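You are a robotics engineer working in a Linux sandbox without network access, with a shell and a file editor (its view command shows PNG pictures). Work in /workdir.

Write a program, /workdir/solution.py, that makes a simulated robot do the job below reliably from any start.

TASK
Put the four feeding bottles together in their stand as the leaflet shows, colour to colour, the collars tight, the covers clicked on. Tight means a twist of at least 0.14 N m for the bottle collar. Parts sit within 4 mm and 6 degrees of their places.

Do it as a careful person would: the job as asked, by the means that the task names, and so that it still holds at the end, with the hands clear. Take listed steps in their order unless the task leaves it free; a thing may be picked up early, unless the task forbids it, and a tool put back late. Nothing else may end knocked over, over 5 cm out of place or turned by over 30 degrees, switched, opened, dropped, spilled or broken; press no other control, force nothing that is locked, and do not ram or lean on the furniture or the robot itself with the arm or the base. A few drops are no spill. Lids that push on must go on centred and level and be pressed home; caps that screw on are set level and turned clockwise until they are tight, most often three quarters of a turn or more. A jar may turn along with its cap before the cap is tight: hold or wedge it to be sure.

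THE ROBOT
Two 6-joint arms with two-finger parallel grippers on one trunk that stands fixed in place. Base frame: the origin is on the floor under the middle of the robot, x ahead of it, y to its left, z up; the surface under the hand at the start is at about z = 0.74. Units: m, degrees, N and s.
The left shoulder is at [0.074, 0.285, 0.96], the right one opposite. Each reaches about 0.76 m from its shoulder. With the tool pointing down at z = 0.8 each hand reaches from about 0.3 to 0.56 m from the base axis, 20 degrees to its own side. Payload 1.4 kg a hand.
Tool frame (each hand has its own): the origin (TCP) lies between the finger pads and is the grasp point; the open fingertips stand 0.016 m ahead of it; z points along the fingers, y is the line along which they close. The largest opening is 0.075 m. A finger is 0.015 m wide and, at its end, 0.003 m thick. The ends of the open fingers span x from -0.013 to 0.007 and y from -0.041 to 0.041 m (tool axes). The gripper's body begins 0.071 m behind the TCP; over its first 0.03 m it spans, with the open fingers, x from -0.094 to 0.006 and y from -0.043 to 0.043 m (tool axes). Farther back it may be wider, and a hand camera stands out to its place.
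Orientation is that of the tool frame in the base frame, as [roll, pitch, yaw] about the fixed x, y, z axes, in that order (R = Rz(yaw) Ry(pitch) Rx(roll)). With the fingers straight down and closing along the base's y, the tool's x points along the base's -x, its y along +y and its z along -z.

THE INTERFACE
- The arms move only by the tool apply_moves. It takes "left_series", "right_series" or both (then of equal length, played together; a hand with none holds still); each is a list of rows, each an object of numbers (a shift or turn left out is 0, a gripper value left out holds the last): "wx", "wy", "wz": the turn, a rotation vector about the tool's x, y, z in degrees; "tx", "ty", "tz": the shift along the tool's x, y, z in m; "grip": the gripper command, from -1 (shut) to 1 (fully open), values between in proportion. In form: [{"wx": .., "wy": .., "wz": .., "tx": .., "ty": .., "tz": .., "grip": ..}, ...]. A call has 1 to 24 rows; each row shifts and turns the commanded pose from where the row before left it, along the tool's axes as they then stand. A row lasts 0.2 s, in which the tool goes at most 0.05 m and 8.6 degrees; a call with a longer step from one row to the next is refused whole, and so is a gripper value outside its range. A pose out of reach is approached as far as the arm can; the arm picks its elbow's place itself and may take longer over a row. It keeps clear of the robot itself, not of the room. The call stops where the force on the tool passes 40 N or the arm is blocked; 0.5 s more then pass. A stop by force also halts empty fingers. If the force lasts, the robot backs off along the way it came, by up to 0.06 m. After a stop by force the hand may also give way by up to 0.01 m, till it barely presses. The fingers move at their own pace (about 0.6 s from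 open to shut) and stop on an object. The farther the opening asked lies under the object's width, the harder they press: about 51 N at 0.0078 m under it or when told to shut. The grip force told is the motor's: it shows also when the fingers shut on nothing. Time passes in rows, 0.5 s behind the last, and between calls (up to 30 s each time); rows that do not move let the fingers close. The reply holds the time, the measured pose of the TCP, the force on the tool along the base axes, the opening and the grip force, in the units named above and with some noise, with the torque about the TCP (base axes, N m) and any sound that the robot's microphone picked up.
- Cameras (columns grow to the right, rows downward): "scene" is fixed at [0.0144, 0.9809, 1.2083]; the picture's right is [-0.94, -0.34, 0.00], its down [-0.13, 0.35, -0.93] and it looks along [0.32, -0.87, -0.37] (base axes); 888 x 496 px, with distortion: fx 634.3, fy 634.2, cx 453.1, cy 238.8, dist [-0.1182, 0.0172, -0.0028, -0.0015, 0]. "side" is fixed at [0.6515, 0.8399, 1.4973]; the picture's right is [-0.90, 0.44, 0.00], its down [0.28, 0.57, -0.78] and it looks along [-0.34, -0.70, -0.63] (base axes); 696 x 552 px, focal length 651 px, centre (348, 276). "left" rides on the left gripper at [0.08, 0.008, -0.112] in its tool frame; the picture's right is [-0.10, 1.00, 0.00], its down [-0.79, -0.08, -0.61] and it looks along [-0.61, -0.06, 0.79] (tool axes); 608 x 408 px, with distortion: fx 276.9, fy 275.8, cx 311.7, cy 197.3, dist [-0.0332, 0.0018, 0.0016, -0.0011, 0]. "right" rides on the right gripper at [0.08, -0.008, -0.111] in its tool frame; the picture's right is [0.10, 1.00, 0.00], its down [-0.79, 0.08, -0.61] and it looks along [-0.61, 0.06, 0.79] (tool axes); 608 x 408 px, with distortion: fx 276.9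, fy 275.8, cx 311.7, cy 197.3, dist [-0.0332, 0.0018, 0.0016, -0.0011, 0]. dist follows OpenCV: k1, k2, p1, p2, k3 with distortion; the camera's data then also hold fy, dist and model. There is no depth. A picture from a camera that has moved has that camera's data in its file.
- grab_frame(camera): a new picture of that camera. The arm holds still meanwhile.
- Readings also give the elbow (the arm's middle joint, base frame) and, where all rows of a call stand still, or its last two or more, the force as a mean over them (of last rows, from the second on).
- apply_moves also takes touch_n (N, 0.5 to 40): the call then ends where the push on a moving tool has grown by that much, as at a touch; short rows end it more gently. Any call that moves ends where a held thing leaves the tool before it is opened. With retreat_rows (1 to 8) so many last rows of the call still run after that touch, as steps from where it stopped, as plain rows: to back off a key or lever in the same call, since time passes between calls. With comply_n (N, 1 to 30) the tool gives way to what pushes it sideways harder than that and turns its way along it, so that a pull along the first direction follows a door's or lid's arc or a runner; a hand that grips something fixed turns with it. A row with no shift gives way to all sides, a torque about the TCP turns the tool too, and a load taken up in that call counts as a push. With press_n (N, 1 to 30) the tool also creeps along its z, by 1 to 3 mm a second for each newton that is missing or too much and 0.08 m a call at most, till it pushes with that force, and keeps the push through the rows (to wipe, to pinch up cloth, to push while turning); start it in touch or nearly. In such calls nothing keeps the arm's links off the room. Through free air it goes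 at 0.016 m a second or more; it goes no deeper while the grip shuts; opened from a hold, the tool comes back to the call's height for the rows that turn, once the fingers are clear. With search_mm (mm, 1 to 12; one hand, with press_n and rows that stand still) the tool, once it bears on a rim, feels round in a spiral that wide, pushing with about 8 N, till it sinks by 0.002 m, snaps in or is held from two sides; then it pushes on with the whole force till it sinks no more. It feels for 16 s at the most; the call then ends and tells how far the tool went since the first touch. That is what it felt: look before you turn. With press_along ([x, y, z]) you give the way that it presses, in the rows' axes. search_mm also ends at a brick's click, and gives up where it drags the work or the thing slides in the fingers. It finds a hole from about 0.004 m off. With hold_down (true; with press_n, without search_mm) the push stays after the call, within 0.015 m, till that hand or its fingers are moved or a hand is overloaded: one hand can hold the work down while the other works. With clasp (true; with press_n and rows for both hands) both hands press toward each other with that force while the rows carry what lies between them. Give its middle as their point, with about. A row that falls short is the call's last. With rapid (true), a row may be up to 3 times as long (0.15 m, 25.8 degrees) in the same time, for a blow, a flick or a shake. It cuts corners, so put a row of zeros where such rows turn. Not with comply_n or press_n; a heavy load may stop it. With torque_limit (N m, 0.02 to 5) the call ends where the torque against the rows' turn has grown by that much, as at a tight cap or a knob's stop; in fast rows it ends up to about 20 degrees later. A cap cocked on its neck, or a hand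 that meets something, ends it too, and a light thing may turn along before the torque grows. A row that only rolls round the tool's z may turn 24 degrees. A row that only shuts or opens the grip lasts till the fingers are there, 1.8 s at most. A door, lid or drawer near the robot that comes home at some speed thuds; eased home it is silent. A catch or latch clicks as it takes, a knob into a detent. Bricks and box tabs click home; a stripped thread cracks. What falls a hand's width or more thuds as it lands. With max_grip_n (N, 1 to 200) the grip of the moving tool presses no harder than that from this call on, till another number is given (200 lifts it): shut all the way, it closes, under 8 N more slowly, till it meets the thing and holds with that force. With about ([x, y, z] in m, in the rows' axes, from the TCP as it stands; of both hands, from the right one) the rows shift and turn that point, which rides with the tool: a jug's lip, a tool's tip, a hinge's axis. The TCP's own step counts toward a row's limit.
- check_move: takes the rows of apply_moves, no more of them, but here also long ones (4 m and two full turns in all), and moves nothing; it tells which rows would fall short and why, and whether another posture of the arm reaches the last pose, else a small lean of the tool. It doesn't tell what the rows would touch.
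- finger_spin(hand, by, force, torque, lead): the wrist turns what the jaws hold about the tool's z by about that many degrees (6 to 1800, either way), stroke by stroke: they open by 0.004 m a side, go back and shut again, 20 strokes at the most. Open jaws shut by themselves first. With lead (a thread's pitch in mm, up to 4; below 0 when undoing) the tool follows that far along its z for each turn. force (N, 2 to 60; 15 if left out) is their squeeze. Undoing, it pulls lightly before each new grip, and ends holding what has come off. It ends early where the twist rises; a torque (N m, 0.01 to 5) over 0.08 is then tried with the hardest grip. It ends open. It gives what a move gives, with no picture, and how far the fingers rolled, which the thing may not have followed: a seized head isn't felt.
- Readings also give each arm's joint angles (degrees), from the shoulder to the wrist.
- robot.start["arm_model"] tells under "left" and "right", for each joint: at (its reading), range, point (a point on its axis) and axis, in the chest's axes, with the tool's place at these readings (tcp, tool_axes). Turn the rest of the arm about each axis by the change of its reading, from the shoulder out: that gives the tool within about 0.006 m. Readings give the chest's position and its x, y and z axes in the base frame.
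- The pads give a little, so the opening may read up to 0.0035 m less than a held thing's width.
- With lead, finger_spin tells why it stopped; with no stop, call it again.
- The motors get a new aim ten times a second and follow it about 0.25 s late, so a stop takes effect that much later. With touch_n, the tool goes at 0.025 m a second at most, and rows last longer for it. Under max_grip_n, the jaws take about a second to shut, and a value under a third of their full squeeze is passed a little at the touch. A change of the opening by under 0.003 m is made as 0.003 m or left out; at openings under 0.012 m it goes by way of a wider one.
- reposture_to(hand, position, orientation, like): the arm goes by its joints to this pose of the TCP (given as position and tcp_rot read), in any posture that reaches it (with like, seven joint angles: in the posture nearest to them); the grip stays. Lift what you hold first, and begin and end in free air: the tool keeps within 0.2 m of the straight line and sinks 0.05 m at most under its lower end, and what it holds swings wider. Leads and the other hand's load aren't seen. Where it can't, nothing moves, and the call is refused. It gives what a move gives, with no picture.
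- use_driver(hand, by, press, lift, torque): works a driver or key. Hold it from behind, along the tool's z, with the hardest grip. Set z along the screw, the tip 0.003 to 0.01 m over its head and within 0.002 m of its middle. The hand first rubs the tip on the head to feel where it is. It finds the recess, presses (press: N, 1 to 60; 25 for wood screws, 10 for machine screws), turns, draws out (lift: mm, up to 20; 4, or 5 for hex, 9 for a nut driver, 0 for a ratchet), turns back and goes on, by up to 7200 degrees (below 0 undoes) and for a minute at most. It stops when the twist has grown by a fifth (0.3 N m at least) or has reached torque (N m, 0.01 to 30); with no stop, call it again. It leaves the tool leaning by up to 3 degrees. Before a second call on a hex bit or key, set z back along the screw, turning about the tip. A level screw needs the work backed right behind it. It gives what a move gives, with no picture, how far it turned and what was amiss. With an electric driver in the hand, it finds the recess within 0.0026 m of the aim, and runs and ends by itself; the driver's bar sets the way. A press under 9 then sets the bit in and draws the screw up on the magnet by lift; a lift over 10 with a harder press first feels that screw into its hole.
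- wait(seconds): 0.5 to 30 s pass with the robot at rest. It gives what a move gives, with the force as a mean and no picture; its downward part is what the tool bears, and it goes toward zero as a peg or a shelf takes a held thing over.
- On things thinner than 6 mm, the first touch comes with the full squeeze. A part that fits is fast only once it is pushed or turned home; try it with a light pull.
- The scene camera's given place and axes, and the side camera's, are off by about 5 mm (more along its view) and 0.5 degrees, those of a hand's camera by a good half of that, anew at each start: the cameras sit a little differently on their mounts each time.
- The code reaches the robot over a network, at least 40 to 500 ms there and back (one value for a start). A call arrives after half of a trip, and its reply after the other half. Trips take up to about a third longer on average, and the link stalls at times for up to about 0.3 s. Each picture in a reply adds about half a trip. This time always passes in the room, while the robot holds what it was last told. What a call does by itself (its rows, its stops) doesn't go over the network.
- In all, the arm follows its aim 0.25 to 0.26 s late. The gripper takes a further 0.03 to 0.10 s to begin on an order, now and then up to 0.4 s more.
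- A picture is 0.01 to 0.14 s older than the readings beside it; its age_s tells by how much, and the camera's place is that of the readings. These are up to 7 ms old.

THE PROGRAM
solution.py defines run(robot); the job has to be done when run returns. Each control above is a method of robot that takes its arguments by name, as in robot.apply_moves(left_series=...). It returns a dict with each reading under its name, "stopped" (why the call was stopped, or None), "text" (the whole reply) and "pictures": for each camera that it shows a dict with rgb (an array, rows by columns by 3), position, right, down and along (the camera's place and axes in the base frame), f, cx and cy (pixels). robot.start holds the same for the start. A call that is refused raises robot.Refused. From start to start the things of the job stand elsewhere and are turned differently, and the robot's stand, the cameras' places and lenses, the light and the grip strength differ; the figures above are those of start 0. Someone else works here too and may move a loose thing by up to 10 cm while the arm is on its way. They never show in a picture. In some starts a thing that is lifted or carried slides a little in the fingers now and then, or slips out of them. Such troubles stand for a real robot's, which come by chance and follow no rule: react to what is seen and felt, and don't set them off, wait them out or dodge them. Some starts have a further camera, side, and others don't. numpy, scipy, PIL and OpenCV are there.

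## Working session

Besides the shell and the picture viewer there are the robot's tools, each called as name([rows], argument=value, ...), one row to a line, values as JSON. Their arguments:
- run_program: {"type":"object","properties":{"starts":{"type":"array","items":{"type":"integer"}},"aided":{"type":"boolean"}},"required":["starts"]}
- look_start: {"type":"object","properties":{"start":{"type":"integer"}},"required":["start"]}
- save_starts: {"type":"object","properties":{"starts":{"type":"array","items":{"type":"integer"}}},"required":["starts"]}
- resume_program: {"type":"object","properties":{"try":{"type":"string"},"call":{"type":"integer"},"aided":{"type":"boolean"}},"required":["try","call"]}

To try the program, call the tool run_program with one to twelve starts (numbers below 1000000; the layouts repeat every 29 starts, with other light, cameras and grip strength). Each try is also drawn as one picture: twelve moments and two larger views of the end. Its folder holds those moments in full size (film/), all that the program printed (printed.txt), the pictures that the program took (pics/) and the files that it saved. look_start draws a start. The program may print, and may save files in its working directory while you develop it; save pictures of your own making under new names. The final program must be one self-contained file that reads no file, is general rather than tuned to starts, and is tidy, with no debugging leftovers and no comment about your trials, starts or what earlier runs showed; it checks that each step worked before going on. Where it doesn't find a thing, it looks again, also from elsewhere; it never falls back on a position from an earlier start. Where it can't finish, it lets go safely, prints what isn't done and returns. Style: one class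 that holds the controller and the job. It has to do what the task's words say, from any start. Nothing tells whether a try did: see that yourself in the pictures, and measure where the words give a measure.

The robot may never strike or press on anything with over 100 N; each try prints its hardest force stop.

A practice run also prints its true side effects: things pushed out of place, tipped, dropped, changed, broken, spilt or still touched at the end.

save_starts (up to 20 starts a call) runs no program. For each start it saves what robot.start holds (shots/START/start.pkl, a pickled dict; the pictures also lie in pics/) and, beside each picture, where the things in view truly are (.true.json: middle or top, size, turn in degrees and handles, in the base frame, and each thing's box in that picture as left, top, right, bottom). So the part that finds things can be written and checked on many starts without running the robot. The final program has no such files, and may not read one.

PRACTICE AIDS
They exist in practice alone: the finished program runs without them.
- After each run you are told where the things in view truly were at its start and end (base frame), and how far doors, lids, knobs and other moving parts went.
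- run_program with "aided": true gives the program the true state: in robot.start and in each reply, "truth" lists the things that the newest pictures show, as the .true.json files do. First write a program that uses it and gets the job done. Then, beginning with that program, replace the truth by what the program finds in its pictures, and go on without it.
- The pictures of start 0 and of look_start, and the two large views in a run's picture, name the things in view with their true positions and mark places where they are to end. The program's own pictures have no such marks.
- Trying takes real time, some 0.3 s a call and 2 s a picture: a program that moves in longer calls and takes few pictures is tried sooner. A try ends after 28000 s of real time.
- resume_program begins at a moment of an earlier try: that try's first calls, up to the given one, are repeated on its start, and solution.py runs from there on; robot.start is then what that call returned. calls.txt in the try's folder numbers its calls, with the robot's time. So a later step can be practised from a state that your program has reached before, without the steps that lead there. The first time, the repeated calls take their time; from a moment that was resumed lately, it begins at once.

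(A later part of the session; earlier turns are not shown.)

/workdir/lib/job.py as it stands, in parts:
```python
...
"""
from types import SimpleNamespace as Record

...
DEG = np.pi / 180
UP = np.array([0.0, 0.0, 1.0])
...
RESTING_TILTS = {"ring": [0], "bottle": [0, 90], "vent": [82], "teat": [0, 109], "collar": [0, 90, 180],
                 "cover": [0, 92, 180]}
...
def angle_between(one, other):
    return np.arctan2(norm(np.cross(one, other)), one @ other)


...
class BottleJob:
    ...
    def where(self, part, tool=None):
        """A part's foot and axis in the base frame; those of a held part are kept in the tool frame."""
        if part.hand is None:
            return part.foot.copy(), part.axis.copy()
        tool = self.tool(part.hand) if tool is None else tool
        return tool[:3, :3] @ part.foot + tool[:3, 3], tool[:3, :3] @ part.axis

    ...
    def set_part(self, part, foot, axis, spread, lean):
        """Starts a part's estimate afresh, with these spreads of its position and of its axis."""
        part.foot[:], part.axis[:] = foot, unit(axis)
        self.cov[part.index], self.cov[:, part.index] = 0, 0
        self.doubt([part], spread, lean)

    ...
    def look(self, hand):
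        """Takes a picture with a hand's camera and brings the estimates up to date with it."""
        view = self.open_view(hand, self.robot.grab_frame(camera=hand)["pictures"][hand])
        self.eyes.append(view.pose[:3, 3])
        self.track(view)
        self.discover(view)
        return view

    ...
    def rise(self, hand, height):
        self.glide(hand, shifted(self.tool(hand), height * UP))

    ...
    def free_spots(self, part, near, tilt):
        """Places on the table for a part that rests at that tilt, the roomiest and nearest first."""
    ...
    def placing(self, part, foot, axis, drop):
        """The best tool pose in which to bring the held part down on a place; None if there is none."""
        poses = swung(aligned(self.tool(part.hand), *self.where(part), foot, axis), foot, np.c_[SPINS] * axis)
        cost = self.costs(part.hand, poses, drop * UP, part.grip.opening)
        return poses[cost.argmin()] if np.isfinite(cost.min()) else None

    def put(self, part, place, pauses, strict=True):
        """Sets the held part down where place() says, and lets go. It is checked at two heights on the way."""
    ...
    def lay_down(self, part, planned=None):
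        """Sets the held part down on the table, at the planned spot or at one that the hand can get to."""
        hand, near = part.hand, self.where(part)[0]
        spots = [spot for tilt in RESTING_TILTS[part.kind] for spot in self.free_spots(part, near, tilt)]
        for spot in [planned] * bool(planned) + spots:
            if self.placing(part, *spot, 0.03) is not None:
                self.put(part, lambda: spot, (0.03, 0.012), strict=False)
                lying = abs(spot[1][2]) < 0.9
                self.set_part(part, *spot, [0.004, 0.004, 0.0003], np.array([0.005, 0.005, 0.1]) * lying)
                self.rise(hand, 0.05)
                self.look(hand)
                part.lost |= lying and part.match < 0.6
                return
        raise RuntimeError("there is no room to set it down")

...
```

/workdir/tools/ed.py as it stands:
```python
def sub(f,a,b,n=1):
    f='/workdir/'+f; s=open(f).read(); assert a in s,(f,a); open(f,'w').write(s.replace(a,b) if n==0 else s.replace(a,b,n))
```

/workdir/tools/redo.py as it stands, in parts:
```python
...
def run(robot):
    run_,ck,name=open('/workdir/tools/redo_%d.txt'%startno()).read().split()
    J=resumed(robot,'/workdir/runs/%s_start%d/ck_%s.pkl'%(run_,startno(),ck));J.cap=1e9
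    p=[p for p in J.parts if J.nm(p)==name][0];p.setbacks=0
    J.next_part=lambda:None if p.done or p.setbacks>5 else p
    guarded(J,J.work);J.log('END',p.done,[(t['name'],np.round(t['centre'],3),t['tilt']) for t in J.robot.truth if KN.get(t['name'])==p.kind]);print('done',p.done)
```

View /workdir/v/a.jpg

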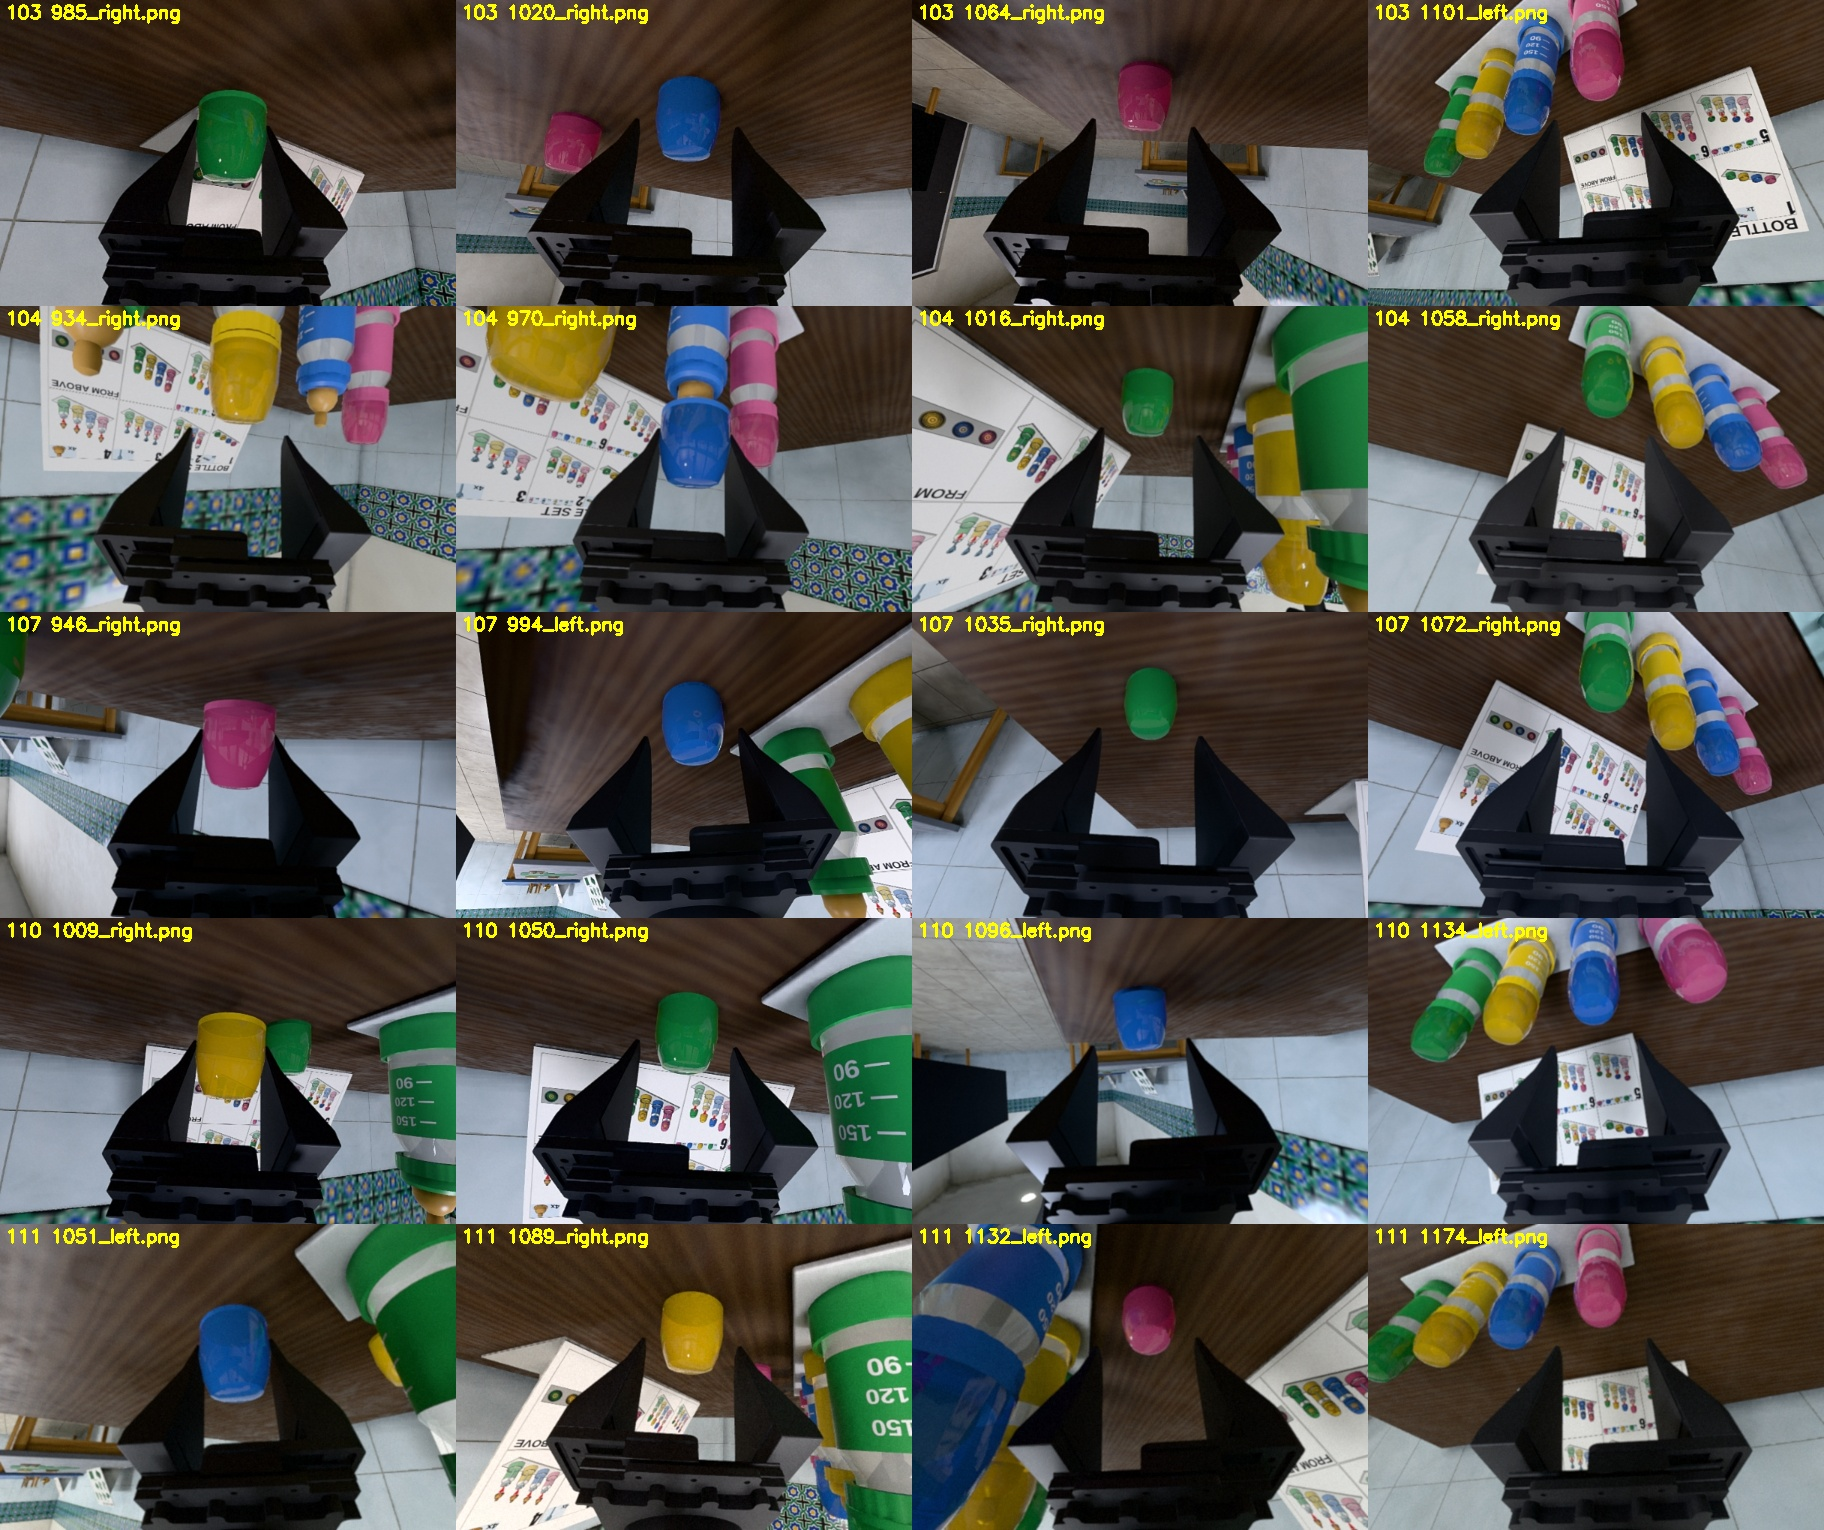

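```bash
cd /workdir && cat tools/wedge.py | head -60; cat tools/wl.py | head -30; sed -n '/#615 974/,/#645/p' runs/034_start46/log.txt | cut -c1-260
```

```text
import sys;sys.path.insert(0,'/workdir/lib')
from dev import *
import job
class X(Dev):
    cap=700
    def share_out(s):
        super().share_out();ring=s.rings[0]
        for kind in HANDLING:
            c=[p for p in s.parts if p.kind==kind and not p.lost and (kind in('vent','teat') or p.paint=='pink')]
            best=min(c,key=lambda p:BottleJob.plan(s,p,ring.foot+(PLATE+HANDLING[kind].seat)*UP).cost)
            for p in s.parts:
                if p.kind==kind: p.setbacks=99*(p is not best)
            best.ring=ring
    def click(s,cover): pass
    def tighten(s,p):
        try: super().tighten(p)
        except RuntimeError as e: s.log('TROUBLE real tighten',e)
        s.watch=p.ring;job.TIGHT_TORQUE=0.6
        pose=s.stand()[0];inward=pose[:3,1]*np.sign(pose[:3,1]@(pose[:3,3]-p.ring.foot))
        for push in (2,4,6):
            s.log('MARGIN',push)
            try: s.screw(p,s.choose_stroke(p,15,[push*inward,-push*inward],70*DEG),DEG)
            except RuntimeError as e: s.log('TROUBLE',e)
        s.watch=None;s.parts[20].setbacks=99
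def run(robot):
    J=X(robot)
    guarded(J,J.run)
    J.reach=[]
    for h in ['right']:
        cur=read_pose(J.reply,h)
        for r in (.70,.71,.715,.72,.725,.73):
            P=tool_pose([r,0,-.18],0,58);st=np.linalg.inv(cur)@P
            row=dict(zip(("tx","ty","tz","wx","wy","wz"),np.r_[st[:3,3],rotation_vector(st[:3,:3])/DEG].tolist()))
            J.log('REACH',r,inverse(P)/DEG,robot.check_move(right_series=[row])['text'][:200])
    J.log('END t %.0f cpu %.0f'%(J.robot.t,time.process_time()))
"""wl.py run starts: the wedge strokes, short"""
import sys,re
for s in sys.argv[2:]:
    out=[];last=None;on=False
    for l in open(f'/workdir/runs/{sys.argv[1]}_start{s}/log.txt'):
        if l.startswith(' STROKE'):
            m=re.match(r' STROKE (\w)\w+ cost (\S+) angle (\d+) z \[(.*?)\] lean \[(.*?)\]',l);on=any(abs(float(x))>.1 for x in m[5].split())
            out.append('\n   %s%s tilt %.0f:'%(m[1],m[3],__import__('math').degrees(__import__('math').acos(-float(m[4].split()[2]))))+' W'*on)
        elif l.startswith('MARGIN'): pass
        elif 'torque_limit' in l:
            m=re.search(r'T\[(.*?)\] g(\S+)(.*)',l);out.append(m[1].split(',')[2].strip()+('!' if 'torque grew' in l else 'B' if 'stopped in' in l else ''))
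        elif l.startswith('  TRUTH'):
            b=re.search(r'bottle \[.*?\] yaw (\S+) tilt (\d+)',l);c=re.search(r'collar \[.*? +(\d+)\.\] yaw (\S+)',l)
            if b and c:
                now=int(b[1]),int(c[2])
                if last and now!=last: out.append('(b%d r%d%s)'%((last[0]-now[0]+90)%360-90,((last[1]-last[0])-(now[1]-now[0])+90)%360-90,' tilt'+b[2] if int(b[2])>2 else ''))
                last=now
        elif l.startswith('TROUBLE') and last: out.append(l.strip()[:70])
    print(s,*out)
  #615 974.2 left_series=23 torque_limit=0.25 [0.4829, 0.1349, 0.8786] [-177.6, 13.4, 80.2] F[1.8, -0.6, 12.3] T[-0.02, -0.07, 0.06] g46.6/34
  #616 975.9 left_series=4 [0.4825, 0.1359, 0.8799] [-178.0, 13.4, 80.5] F[7.1, -1.1, 1.8] T[0.07, 0.07, -0.01] g46.6/34
  #617 976.7 left_series=1 max_grip_n=200 [0.4819, 0.1347, 0.8777] [-178.0, 13.4, 80.5] F[2.0, -0.5, 0.0] T[0.02, 0.02, -0.03] g59.5/0
  #618 981.9 left_series=23 [0.4804, 0.1344, 0.8807] [176.6, 15.8, -121.8] F[-4.7, 2.0, -1.2] T[-0.08, 0.0, 0.02] g59.5/0
  look 147 #619 left rinp98 botp82 teay64 teay90 colp92
  TRUTH stand [476.   0. 758.] yaw -90 tilt 0; bottle [480. 134. 810.] yaw 146 tilt 0; collar [480. 134. 870.] yaw -160 tilt 0;
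  #620 983.7 left_series=3 [0.4806, 0.1331, 0.9198] [176.5, 15.8, -122.0] F[-1.5, 2.1, -0.9] T[-0.03, -0.04, -0.04] g59.5/0
 STROKE left cost 6.0 angle 70 z [ 0.22  0.13 -0.97] lean [-9.    0.08  0.  ]
  #621 985.0 left_series=1 max_grip_n=200 [0.4807, 0.1331, 0.9199] [176.6, 15.8, -122.0] F[-1.2, 1.1, 0.3] T[0.02, 0.01, -0.01] g59.5/0
  #622 986.6 left_series=4 [0.4805, 0.1346, 0.9188] [177.0, 14.3, -151.7] F[-8.0, 4.1, -2.7] T[-0.06, -0.03, 0.01] g59.5/0
  look 148 #623 left rinp92 rinb75 botp80 botb53 teay90 teay91 colp95
  TRUTH stand [476.   0. 758.] yaw -90 tilt 0; bottle [480. 134. 810.] yaw 146 tilt 0; collar [480. 134. 870.] yaw -160 tilt 0;
  #624 988.0 left_series=1 [0.4801, 0.1354, 0.9099] [177.0, 14.3, -151.3] F[2.0, -1.0, 0.0] T[0.02, 0.02, 0.02] g59.5/0
  #625 989.2 left_series=3 [0.4811, 0.1357, 0.8815] [176.9, 14.5, -151.3] F[0.4, 0.2, 0.7] T[0.04, -0.01, -0.01] g59.5/0
  #626 990.1 left_series=1 [0.4806, 0.1356, 0.8796] [176.9, 14.2, -151.3] F[-0.5, 0.0, 0.0] T[-0.03, 0.0, -0.03] g59.5/0
  #627 991.3 left_series=1 max_grip_n=40 [0.4809, 0.1351, 0.879] [177.1, 14.4, -151.4] F[2.0, -0.8, 1.1] T[-0.02, 0.01, 0.02] g46.2/37
  #628 992.9 left_series=5 [0.4794, 0.1348, 0.877] [177.1, 14.1, -151.6] F[3.6, -0.7, 16.6] T[-0.03, 0.02, 0.02] g46.2/36
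  #629 994.8 left_series=6 [0.4791, 0.156, 0.8773] [-176.0, 10.3, -149.0] F[1.5, -4.2, 15.4] T[-0.27, -0.01, 0.08] g46.2/36
  #630 1004.2 left_series=22 torque_limit=0.25 [0.4803, 0.1568, 0.8762] [-173.3, 17.2, 143.5] F[-1.2, -2.6, 15.2] T[-0.3, -0.05, 0.16] g46.2/36
  #631 1005.9 left_series=5 [0.4811, 0.1343, 0.8765] [180.0, 12.1, 141.4] F[-1.7, 1.0, 15.2] T[-0.19, -0.2, -0.02] g46.2/36
  #632 1007.5 left_series=5 [0.4819, 0.134, 0.8786] [179.4, 12.3, 141.2] F[-2.0, 0.7, 0.6] T[-0.05, -0.04, 0.0] g46.2/36
  #633 1008.6 left_series=1 max_grip_n=200 [0.4822, 0.1342, 0.8786] [179.4, 12.4, 141.2] F[0.6, -0.2, 1.1] T[0.02, 0.01, 0.01] g60.2/0
  #634 1011.4 left_series=11 [0.4804, 0.134, 0.8783] [176.7, 14.6, -151.6] F[-4.6, 1.2, -0.5] T[-0.05, -0.01, -0.04] g60.2/0
  look 149 #635 left rinp91 rinb53 riny76 botp86 botb50 boty37 venp27 teay76 teay76 colp90
  TRUTH stand [476.   0. 758.] yaw -90 tilt 0; bottle [480. 134. 810.] yaw 98 tilt 0; collar [480. 134. 870.] yaw 132 tilt 0;
  #636 1013.8 left_series=1 max_grip_n=40 [0.4806, 0.1341, 0.8786] [176.8, 14.5, -151.5] F[1.3, -0.5, 0.9] T[-0.01, -0.02, -0.02] g46.2/33
  #637 1015.5 left_series=5 [0.4791, 0.1342, 0.8764] [176.7, 14.1, -151.4] F[-3.3, 2.2, 13.8] T[-0.19, -0.25, -0.01] g46.2/32
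  #638 1017.3 left_series=6 [0.48, 0.1555, 0.8767] [-176.0, 10.5, -149.2] F[1.3, -5.5, 16.8] T[-0.15, 0.03, 0.02] g46.2/33
  #639 1020.3 left_series=22 torque_limit=0.25 [0.4827, 0.1542, 0.878] [-173.2, 11.8, -165.6] F[1.2, -0.4, 1.3] T[0.04, 0.0, -0.03] g46.2/33 stopped in row 7 (left hand): the torque grew by the amount asked; the commanded pose is now the measured one
  #640 1022.4 left_series=6 [0.4816, 0.1567, 0.876] [-174.6, 11.6, -165.6] F[2.3, -4.1, 16.1] T[-0.27, -0.09, 0.15] g46.2/33
  #641 1023.7 left_series=17 torque_limit=0.25 [0.4829, 0.1536, 0.8778] [-173.2, 12.5, -168.9] F[0.8, -0.3, 0.8] T[0.05, -0.06, -0.03] g46.2/33 stopped in row 3 (left hand): the torque grew by the amount asked; the commanded pose is now the measured one
  #642 1025.1 left_series=4 [0.4824, 0.1349, 0.878] [177.0, 14.0, -171.6] F[-6.6, 3.3, -0.2] T[-0.1, -0.09, -0.08] g46.2/32
  #643 1025.9 left_series=1 [0.4826, 0.135, 0.8783] [177.0, 13.9, -171.5] F[-0.8, 1.6, 0.3] T[-0.07, -0.06, 0.04] g46.2/33
  #644 1027.0 left_series=1 max_grip_n=200 [0.4815, 0.1354, 0.8774] [176.9, 13.8, -171.5] F[0.7, -0.5, 0.7] T[-0.08, -0.02, -0.01] g60.2/0
  #645 1028.6 left_series=4 [0.478, 0.137, 0.8779] [175.7, 14.5, -151.7] F[1.3, -0.8, 0.1] T[-0.05, -0.02, -0.03] g60.2/0
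```

```bash
cd /workdir && grep -l MARGIN runs/*/log.txt; r=$(grep -l MARGIN runs/*/log.txt | tail -1 | cut -c6-8); python3 tools/wl.py $r $(ls -d runs/${r}_start* | sed 's/.*start//') | cut -c1-200; echo; python3 tools/wl.py 029 $(ls -d runs/029_start* | sed 's/.*start//' | head -5) | cut -c1-200
```

```text
runs/025_start10/log.txt
runs/025_start11/log.txt
runs/025_start13/log.txt
runs/025_start14/log.txt
runs/025_start15/log.txt
runs/025_start16/log.txt
runs/025_start17/log.txt
runs/025_start2/log.txt
runs/025_start3/log.txt
runs/025_start4/log.txt
runs/025_start9/log.txt
10 
   l210 tilt 0: 0.05 0.03 (b4 r206) 0.09 0.07 (b2 r208) 0.08 0.09 (b102 r107) 
   l70 tilt 0: W 0.02! 0.08! (b13 r20) 
   l70 tilt 0: W 0.1 (b68 r0) 
   l70 tilt 0: W 0.16 (b67 r-1) 
   l70 tilt 0: W 0.08! 0.13! (b16 r1)
11 
   l210 tilt 0: 0.03 0.09 (b2 r208) 0.07 0.04 (b3 r206) 0.18 0.19 (b103 r106) 
   l70 tilt 14: W 0.0! 0.03! 0.18 (b50 r20) 0.05! 0.04! 0.1 (b70 r0) 0.03! 0.03! 0.07! (b39 r1) 
   l70 tilt 14: W 0.12 (b69 r-1) 
   l70 tilt 14: W 0.21 (b70 r0) 
   l70 tilt 14: W 0.03! 0.4 (b68 r0)
13 
   l210 tilt 0: 0.06 0.08 (b3 r207) 0.06 0.04 (b3 r206) 0.13 0.13 (b101 r108) 
   l70 tilt 0: W 0.02! 0.08! (b3 r20) 
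   l70 tilt 11: W 0.29 (b69 r-1) 
   l70 tilt 0: W 0.27 (b60 r0) 
   l70 tilt 0: W 0.07! 0.03! 0.05! (b26 r0)
14 
   l200 tilt 0: 0.01 0.09 (b2 r197) 0.05 0.05 (b3 r197) 0.14 0.13 (b72 r127) 
   l70 tilt 11: W -0.02! 0.03! (b7 r18) 
   l70 tilt 11: W 0.21 (b67 r0) 
   l70 tilt 11: W 0.12 (b69 r0) 
   l70 tilt 11: W 0.02! 0.04! (b6 r0)
15 
   l210 tilt 0: 0.1 0.03 (b1 r208) 0.1 0.01 (b3 r207) 0.17 0.11 (b101 r108) 
   l70 tilt 0: W -0.02! 0.03! 0.04! (b15 r18) 
   l70 tilt 0: W 0.15 (b68 r0) 
   l70 tilt 0: W 0.04! 0.31 (b63 r-1) 
   l70 tilt 0: W 0.08! 0.05! (b2 r1)
16 
   l140 tilt 20: 0.03 (b1 r139) 0.03 (b1 r139) 0.0 (b3 r136) 0.08 (b33 r107) 
   l70 tilt 20: W 0.01! 0.05! (b7 r19) 
   l70 tilt 20: W 0.26 (b68 r0) 
   l70 tilt 20: W 0.08! 0.15! 0.52 (b62 r0) 
   l70 tilt 20: W 0.11! 0.01B (b18 r1 tilt13)
17 
   l150 tilt 20: 0.03 (b2 r147) 0.07 (b2 r148) 0.04 (b1 r148) 0.08 (b73 r76) 
   l70 tilt 14: W 0.06! 0.08! (b36 r21) 
   l70 tilt 14: W 0.2 (b69 r-1) 
   l70 tilt 14: W 0.15 (b69 r0) 
   l70 tilt 14: W 0.27 (b59 r1)
18
2 
   l210 tilt 0: 0.08 0.04 (b2 r208) 0.1 0.08 (b2 r207) 0.11 0.07 (b104 r106) 
   l70 tilt 11: W 0.13 (b53 r16) 0.2 (b65 r3) 0.12 (b69 r-1) 0.01! -0.03! (b18 r0) 
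   l70 tilt 11: W 0.08 (b66 r1) 
   l70 tilt 11: W 0.12 (b70 r-1) 
   l70 tilt 0: W 0.04! 0.2 (b55 r0)
3 
   l210 tilt 0: 0.05 0.06 (b4 r206) 0.05 0.08 (b3 r207) 0.08 0.15 (b100 r109) 
   l70 tilt 0: W 0.02! 0.05! (b0 r18) 
   l70 tilt 11: W 0.18 (b69 r0) 
   l70 tilt 0: W 0.22 (b65 r0) 
   l70 tilt 0: W 0.0! 0.09! (b17 r1)
4 
   r210 tilt 0: 0.07 0.07 (b4 r205) 0.04 -0.01 (b3 r206) 0.09 0.06 (b102 r108) 
   r70 tilt 14: W -0.03! 0.01! (b3 r20) 
   r70 tilt 14: W 0.24 (b69 r0) 
   r70 tilt 14: W 0.13 (b65 r1) 
   r70 tilt 14: W 0.09! 0.03! (b7 r-1)
9 
   l210 tilt 0: 0.08 0.04 (b3 r208) -0.01 0.06 (b2 r207) 0.13 0.1 (b103 r106) 
   l70 tilt 11: W 0.0! 0.04! (b21 r18) 
   l70 tilt 11: W 0.23 (b67 r1) 
   l70 tilt 11: W 0.3 (b69 r-1) 
   l70 tilt 11: W 0.12 (b69 r0)

29 
   r150 tilt 20: 0.04 (b3 r147) 0.09 (b2 r148) 0.06 (b3 r147) 0.08 (b72 r78) 
   r70 tilt 14: W 0.04! 0.19 (b51 r19) -0.01! 0.0! (b10 r1) 
   l180 tilt 11: 0.05 0.07 0.09 0.05 0.07 0.1 0.11 0.11 
   l70 tilt 20: W 0.0! 0.04! 
   l120 tilt 24: 0.07 0.08 0.05 0.07 0.08 
   l70 tilt 24: W 0.07! 0.01! 
   r130 tilt 35: (b158 r22) 0.03 (b2 r128) 0.04 (b1 r129) 0.04 (b1 r129) 0.08 (b1 r128) 0.04 (b121 r7) 
   r70 tilt 24: W 0.03! 0.05! (b2 r19)
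32 
   l200 tilt 0: 0.05 0.06 (b2 r198) 0.06 0.06 (b4 r197) 0.13 0.17 (b73 r126) 
   l70 tilt 0: W 0.05! -0.06! (b4 r19) 
   l210 tilt 0: (b97 r195) 0.07 0.1 (b4 r206) 0.04 0.06 (b3 r207) 0.13 0.15 (b102 r108) 
   l70 tilt 11: W -0.02! 0.19 (b50 r19) 0.01! -0.01! (b6 r0) 
   r150 tilt 20: 0.08 0.05 0.08 0.04 
   r70 tilt 14: W 0.01! 0.04! 
   r210 tilt 0: 0.06 0.07 0.07 0.03 0.11 0.11 
   r70 tilt 0: W 0.05! 0.0!
34 
   r180 tilt 11: 0.04 0.03 0.05 0.04 -0.01 0.04 0.09 0.08 
   r70 tilt 14: W -0.01! 0.07! 
   l140 tilt 24: 0.02 (b1 r139) 0.08 (b1 r139) 0.02 (b1 r139) 0.05 (b38 r101) 
   l70 tilt 20: W -0.02! -0.04! (b28 r22) 
   r140 tilt 24: 0.03 0.05 0.04 0.09 
   r70 tilt 20: W 0.04! 0.05! 
   r120 tilt 35: (b-26 r265) 0.06 (b1 r119) 0.07 (b2 r117) 0.1 (b1 r118) 0.08 (b2 r118) 0.1 (b68 r50) 
   r70 tilt 24: W 0.05! 0.02! (b2 r18)
36 
   r200 tilt 11: 0.09 0.05 0.04 0.09 0.17 0.16 
   r70 tilt 14: W -0.04! -0.01! 
   r200 tilt 0: 0.09 0.02 0.09 0.02 0.18 0.15 
   r70 tilt 11: W -0.01! 0.04! 
   l190 tilt 11: 0.03 0.01 (b4 r187) 0.04 0.01 (b3 r189) 0.03 0.15 (b44 r145) 
   l70 tilt 14: W 0.07! 0.06! (b3 r20) TROUBLE collar1b RuntimeError('the right hand does not get to its plac 
   r130 tilt 30: (b64 r94) 0.03 (b2 r127) 0.08 (b0 r129) 0.07 (b1 r128) 0.05 (b3 r128) 0.11 (b122 r7) 
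   r70 tilt 24: W 0.02! 0.03! (b7 r20)
38 
   r200 tilt 0: 0.1 0.04 0.05 0.05 0.07 0.1 
   r70 tilt 14: W 0.05! 0.02! 
   l210 tilt 11: 0.04 0.1 (b3 r207) 0.05 0.03 (b2 r208) 0.13 0.13 (b104 r106) 
   l70 tilt 11: W -0.01! 0.0! (b21 r19) 
   r210 tilt 0: 0.05 0.05 0.06 0.07 0.14 0.12 
   r70 tilt 14: W 0.04! 0.0! 
   l190 tilt 11: (b214 r140) 0.04 0.02 (b2 r189) 0.06 0.03 (b2 r188) 0.1 0.13 (b45 r144) 
   l70 tilt 14: W -0.01! 0.01! (b9 r19)
```

```bash
cd /workdir && for s in 124 103 105 109 111 106; do echo $s $(grep -n wait runs/039_start$s/calls.txt | awk '{print $1"@"$2}' | cut -d: -f2 | tr '\n' ' '); done; ls runs/039_start124/pics/*.png | sed 's/.*\///' | sort -n | tr '\n' ' ' | cut -c1-1900; cat runs/039_start124/pics/$(ls runs/039_start124/pics | grep json | sort -n | sed -n 60p)
```

```text
124 147@271.1 150@275.0 283@492.1 286@497.4 289@502.2 293@508.1 541@862.9 542@864.1 1190@1899.7 1191@1900.9 1211@1930.2 1212@1931.4
103 273@439.9 275@442.6 282@450.4 284@453.1 296@479.6 298@482.3
105 623@1089.2 624@1090.5
109 350@692.3 352@694.9 367@719.2 368@720.4 882@1551.1 883@1552.3
111 395@633.7 396@634.8 430@683.7 431@684.8 436@705.2 437@706.3
106 151@309.0 154@313.5 164@341.8 165@343.3 393@741.9 394@743.3
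000_left.png 000_right.png 000_scene.png 000_side.png 004_left.png 006_left.png 009_left.png 011_left.png 014_left.png 016_left.png 019_left.png 021_left.png 024_left.png 026_left.png 028_left.png 031_left.png 035_right.png 038_right.png 040_right.png 042_right.png 045_right.png 048_right.png 050_right.png 052_right.png 055_right.png 058_right.png 060_right.png 063_right.png 069_left.png 071_left.png 078_left.png 081_left.png 084_left.png 097_left.png 101_left.png 105_left.png 111_left.png 114_left.png 117_left.png 127_left.png 131_left.png 134_left.png 140_left.png 142_left.png 145_left.png 162_left.png 166_left.png 168_left.png 173_left.png 181_left.png 185_left.png 187_left.png 192_left.png 195_left.png 198_left.png 217_left.png 221_left.png 223_left.png 228_left.png 230_left.png 236_left.png 247_left.png 251_left.png 253_left.png 258_left.png 261_left.png 265_left.png 279_left.png 282_left.png 284_left.png 290_left.png 293_left.png 297_left.png 308_left.png 311_left.png 314_left.png 320_left.png 323_left.png 327_left.png 330_left.png 334_left.png 336_left.png 338_left.png 342_left.png 345_left.png 347_left.png 352_left.png 354_left.png 356_left.png 372_left.png 374_left.png 377_left.png 379_left.png 384_left.png 387_left.png 390_left.png 402_left.png 405_left.png 408_left.png 417_left.png 419_left.png 422_left.png 434_left.png 439_right.png 442_right.png 448_right.png 450_right.png 454_right.png 464_right.png 469_left.png 472_left.png 478_left.png 480_left.png 483_left.png 494_left.png 498_left.png 501_left.png 507_left.png 509_left.png 514_left.png 525_left.png 530_right.png 533_right.png 540_right.png 542_right.png 545_right.png 555_right.png 560_left.png 562_left.png 568_left.png 570_left.png 574_left.png 584_left.png 589_right.png 594_right.png 597_right.png 600_right.png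 605_right.png 607_right.png 610_right.png 624_right.png 628_right.png 639_right.png 646_r
{"position": [0.4703, 0.1977, 0.9531], "right": [0.9029, 0.43, 0.0007], "down": [0.2079, -0.4377, 0.8748], "along": [0.3764, -0.7896, -0.4845], "f": 276.9, "cx": 311.7, "cy": 197.3, "fy": 275.8, "dist": [-0.0332, 0.0018, 0.0016, -0.0011, 0], "model": "radial", "age_s": 0.038}
```

```bash
cd /workdir && cat > tools/near.py <<'E'
"""near.py run start:call:before:after ... : the program's pictures round these calls"""
import sys,glob,cv2,numpy as np
rows=[];W=int(sys.argv[2]) ;H=W*408//608
for a in sys.argv[3:]:
    s,c,b,n=map(int,a.split(':'));d='/workdir/runs/%s_start%d'%(sys.argv[1],s)
    calls=[int(l.split()[0]) for l in open(d+'/calls.txt') if 'grab_frame' in l]
    f=sorted([p for p in glob.glob(d+'/pics/*.png') if '/000_' not in p],key=lambda n:int(n.split('/')[-1].split('_')[0]));assert len(f)==len(calls)
    i=np.searchsorted(calls,c)
    for k in range(i-b,i+n):
        im=cv2.resize(cv2.imread(f[k]),(W,H),interpolation=cv2.INTER_AREA);cv2.putText(im,'%d #%d'%(s,calls[k]),(5,18),0,.6,(0,255,255),2);rows.append(im)
N=1824//W
while len(rows)%N: rows.append(0*rows[0])
cv2.imwrite('/workdir/v/a.jpg',np.vstack([np.hstack(rows[i:i+N]) for i in range(0,len(rows),N)]))
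E
python3 tools/near.py 039 456 124:283:4:4 105:623:3:1 109:367:6:2
```

```text
(no output)
```

View /workdir/v/a.jpg

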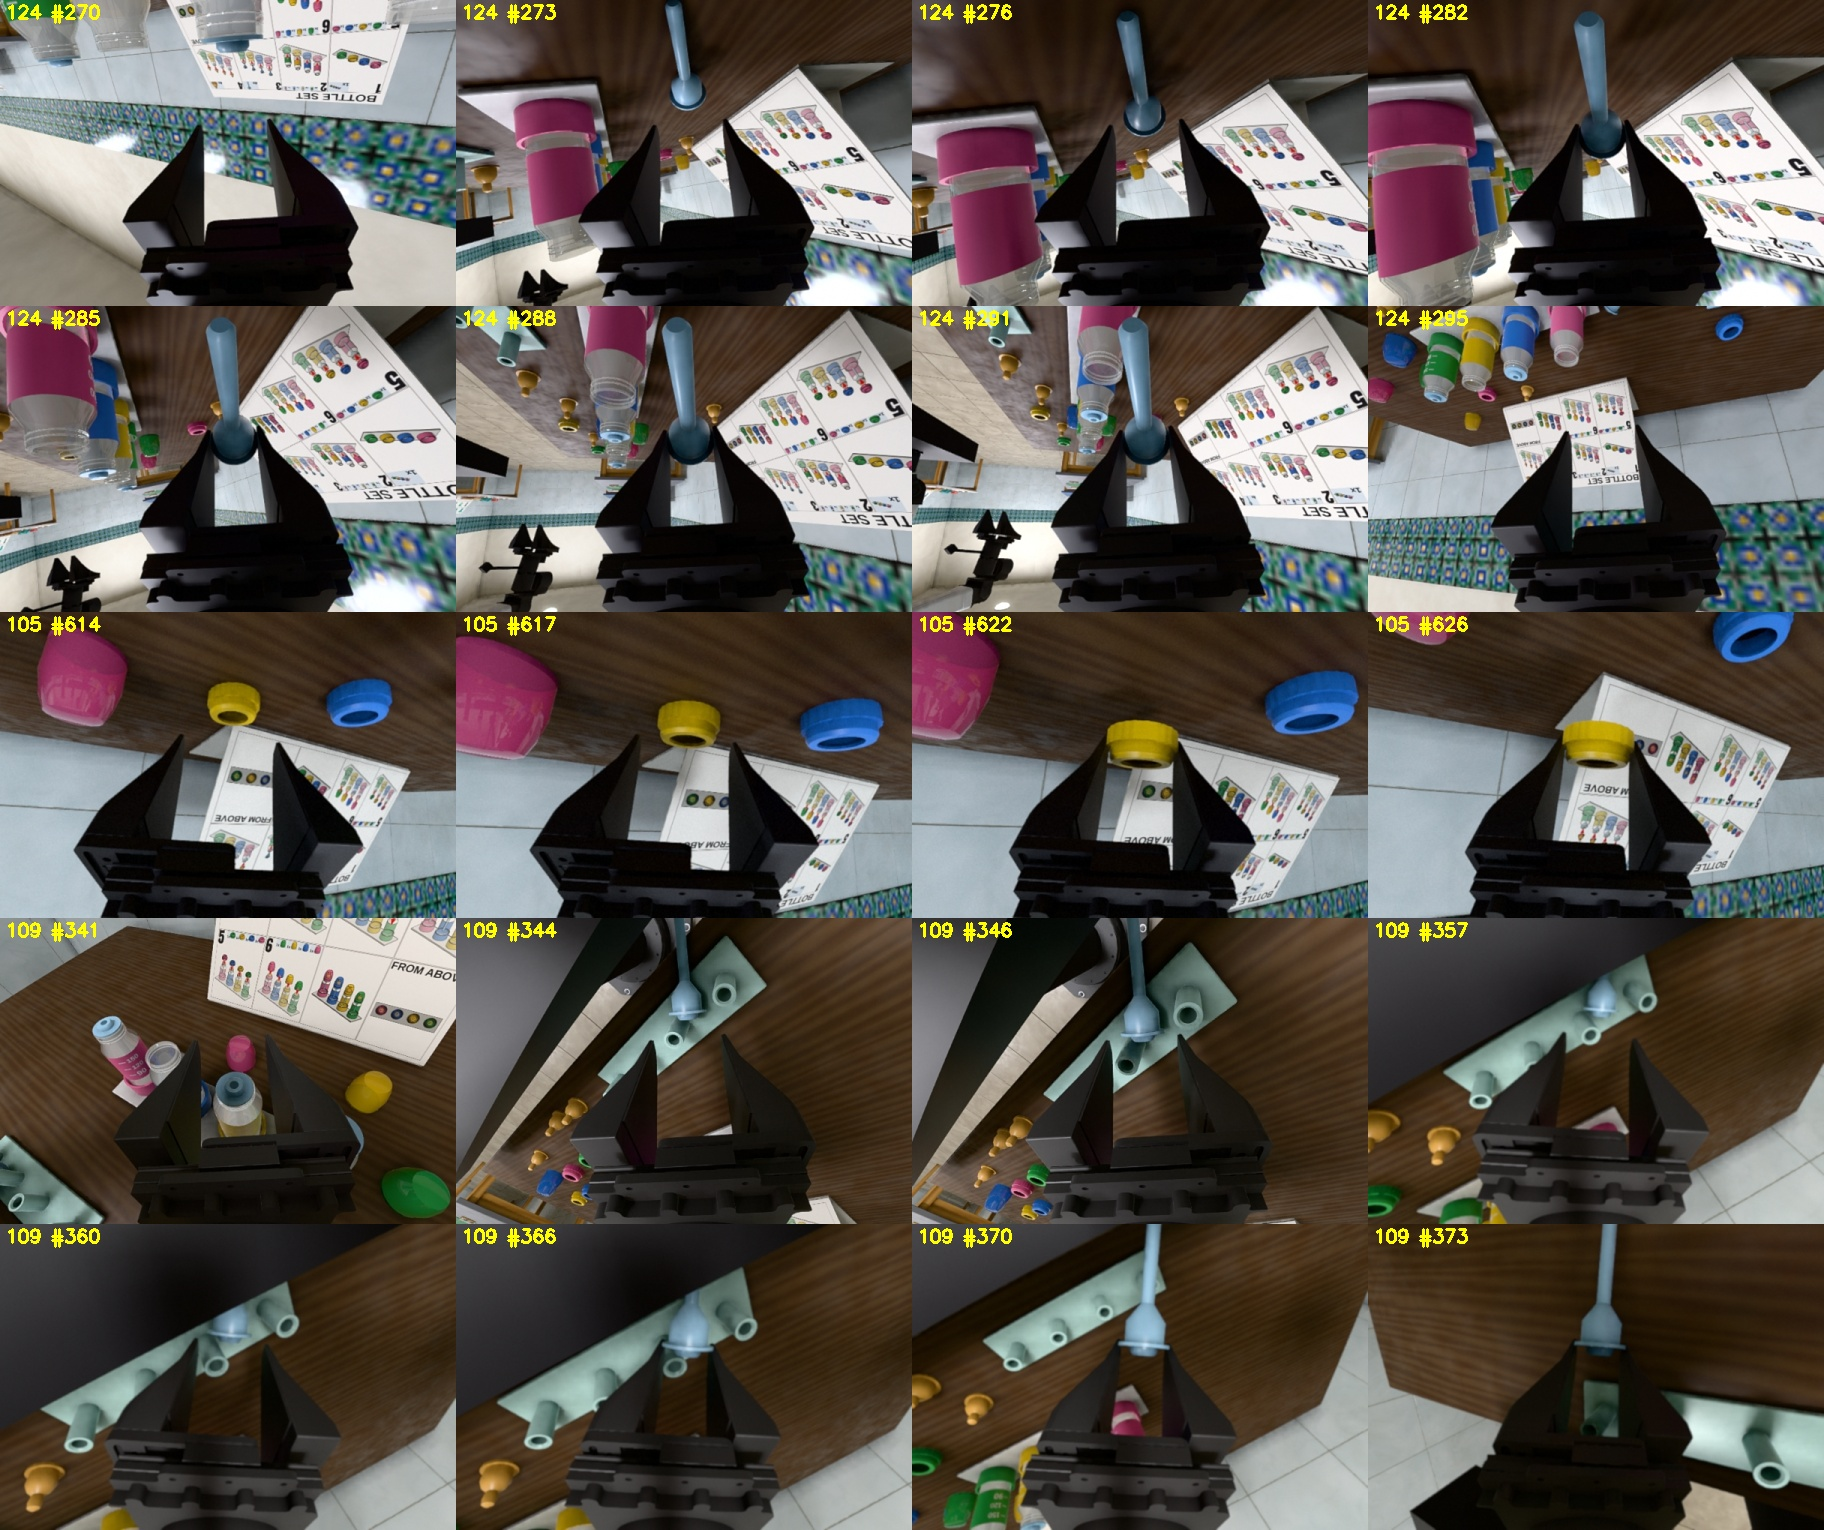

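```bash
cd /workdir && cp solution.py /tmp/solution_039.py && python3 - <<'E'
import sys;sys.path.insert(0,'tools')
from ed import sub
sub('src/h_handle.py','''        hand, near = part.hand, self.where(part)[0]
        spots = [spot for tilt in RESTING_TILTS[part.kind] for spot in self.free_spots(part, near, tilt)]
        for spot in [planned] * bool(planned) + spots:
            if self.placing(part, *spot, 0.03) is not None:
                self.put(part, lambda: spot, (0.03, 0.012), strict=False)
                lying = abs(spot[1][2]) < 0.9
                self.set_part(part, *spot, [0.004, 0.004, 0.0003], np.array([0.005, 0.005, 0.1]) * lying)
                self.rise(hand, 0.05)
                self.look(hand)
                part.lost |= lying and part.match < 0.6
                return
''','''        hand, (near, held_axis) = part.hand, self.where(part)
        tilts = RESTING_TILTS[part.kind] + [angle_between(held_axis, UP) / DEG]  # if need be, just as it is held
        spots = [planned] * bool(planned) + [spot for tilt in tilts for spot in self.free_spots(part, near, tilt)]
        for spare, (foot, axis) in product((0, 0.006, 0.015), spots):  # the hand may need room under the part
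            if self.placing(part, foot + spare * UP, axis, 0.03) is not None:
                self.put(part, lambda: (foot + spare * UP, axis), (0.03, 0.012), strict=False)
                lying = abs(axis[2]) < 0.999
                self.set_part(part, foot, axis, [0.004, 0.004, 0.0003], np.array([0.005, 0.005, 0.1]) * lying)
                self.rise(hand, 0.05)
                self.look(hand)
                part.lost |= (lying or spare > 0) and part.match < 0.6
                return
''')
sub('src/a_head.py',"from types import","from itertools import product\nfrom types import")
E
tools/build.sh; awk 'length>120' lib/job.py; cat tools/full.py; cp tools/full.py solution.py
```

```text
import sys;sys.path.insert(0,'/workdir/lib')
from dev import *
def run(robot):
    J=Dev(robot)
    guarded(J,J.run);J.log('END t %.0f cpu %.0f pics %d calls %d'%(J.robot.t,time.process_time(),J.npic,J.robot.n),'not done',[J.nm(p) for p in J.parts[4:] if not p.done])
```

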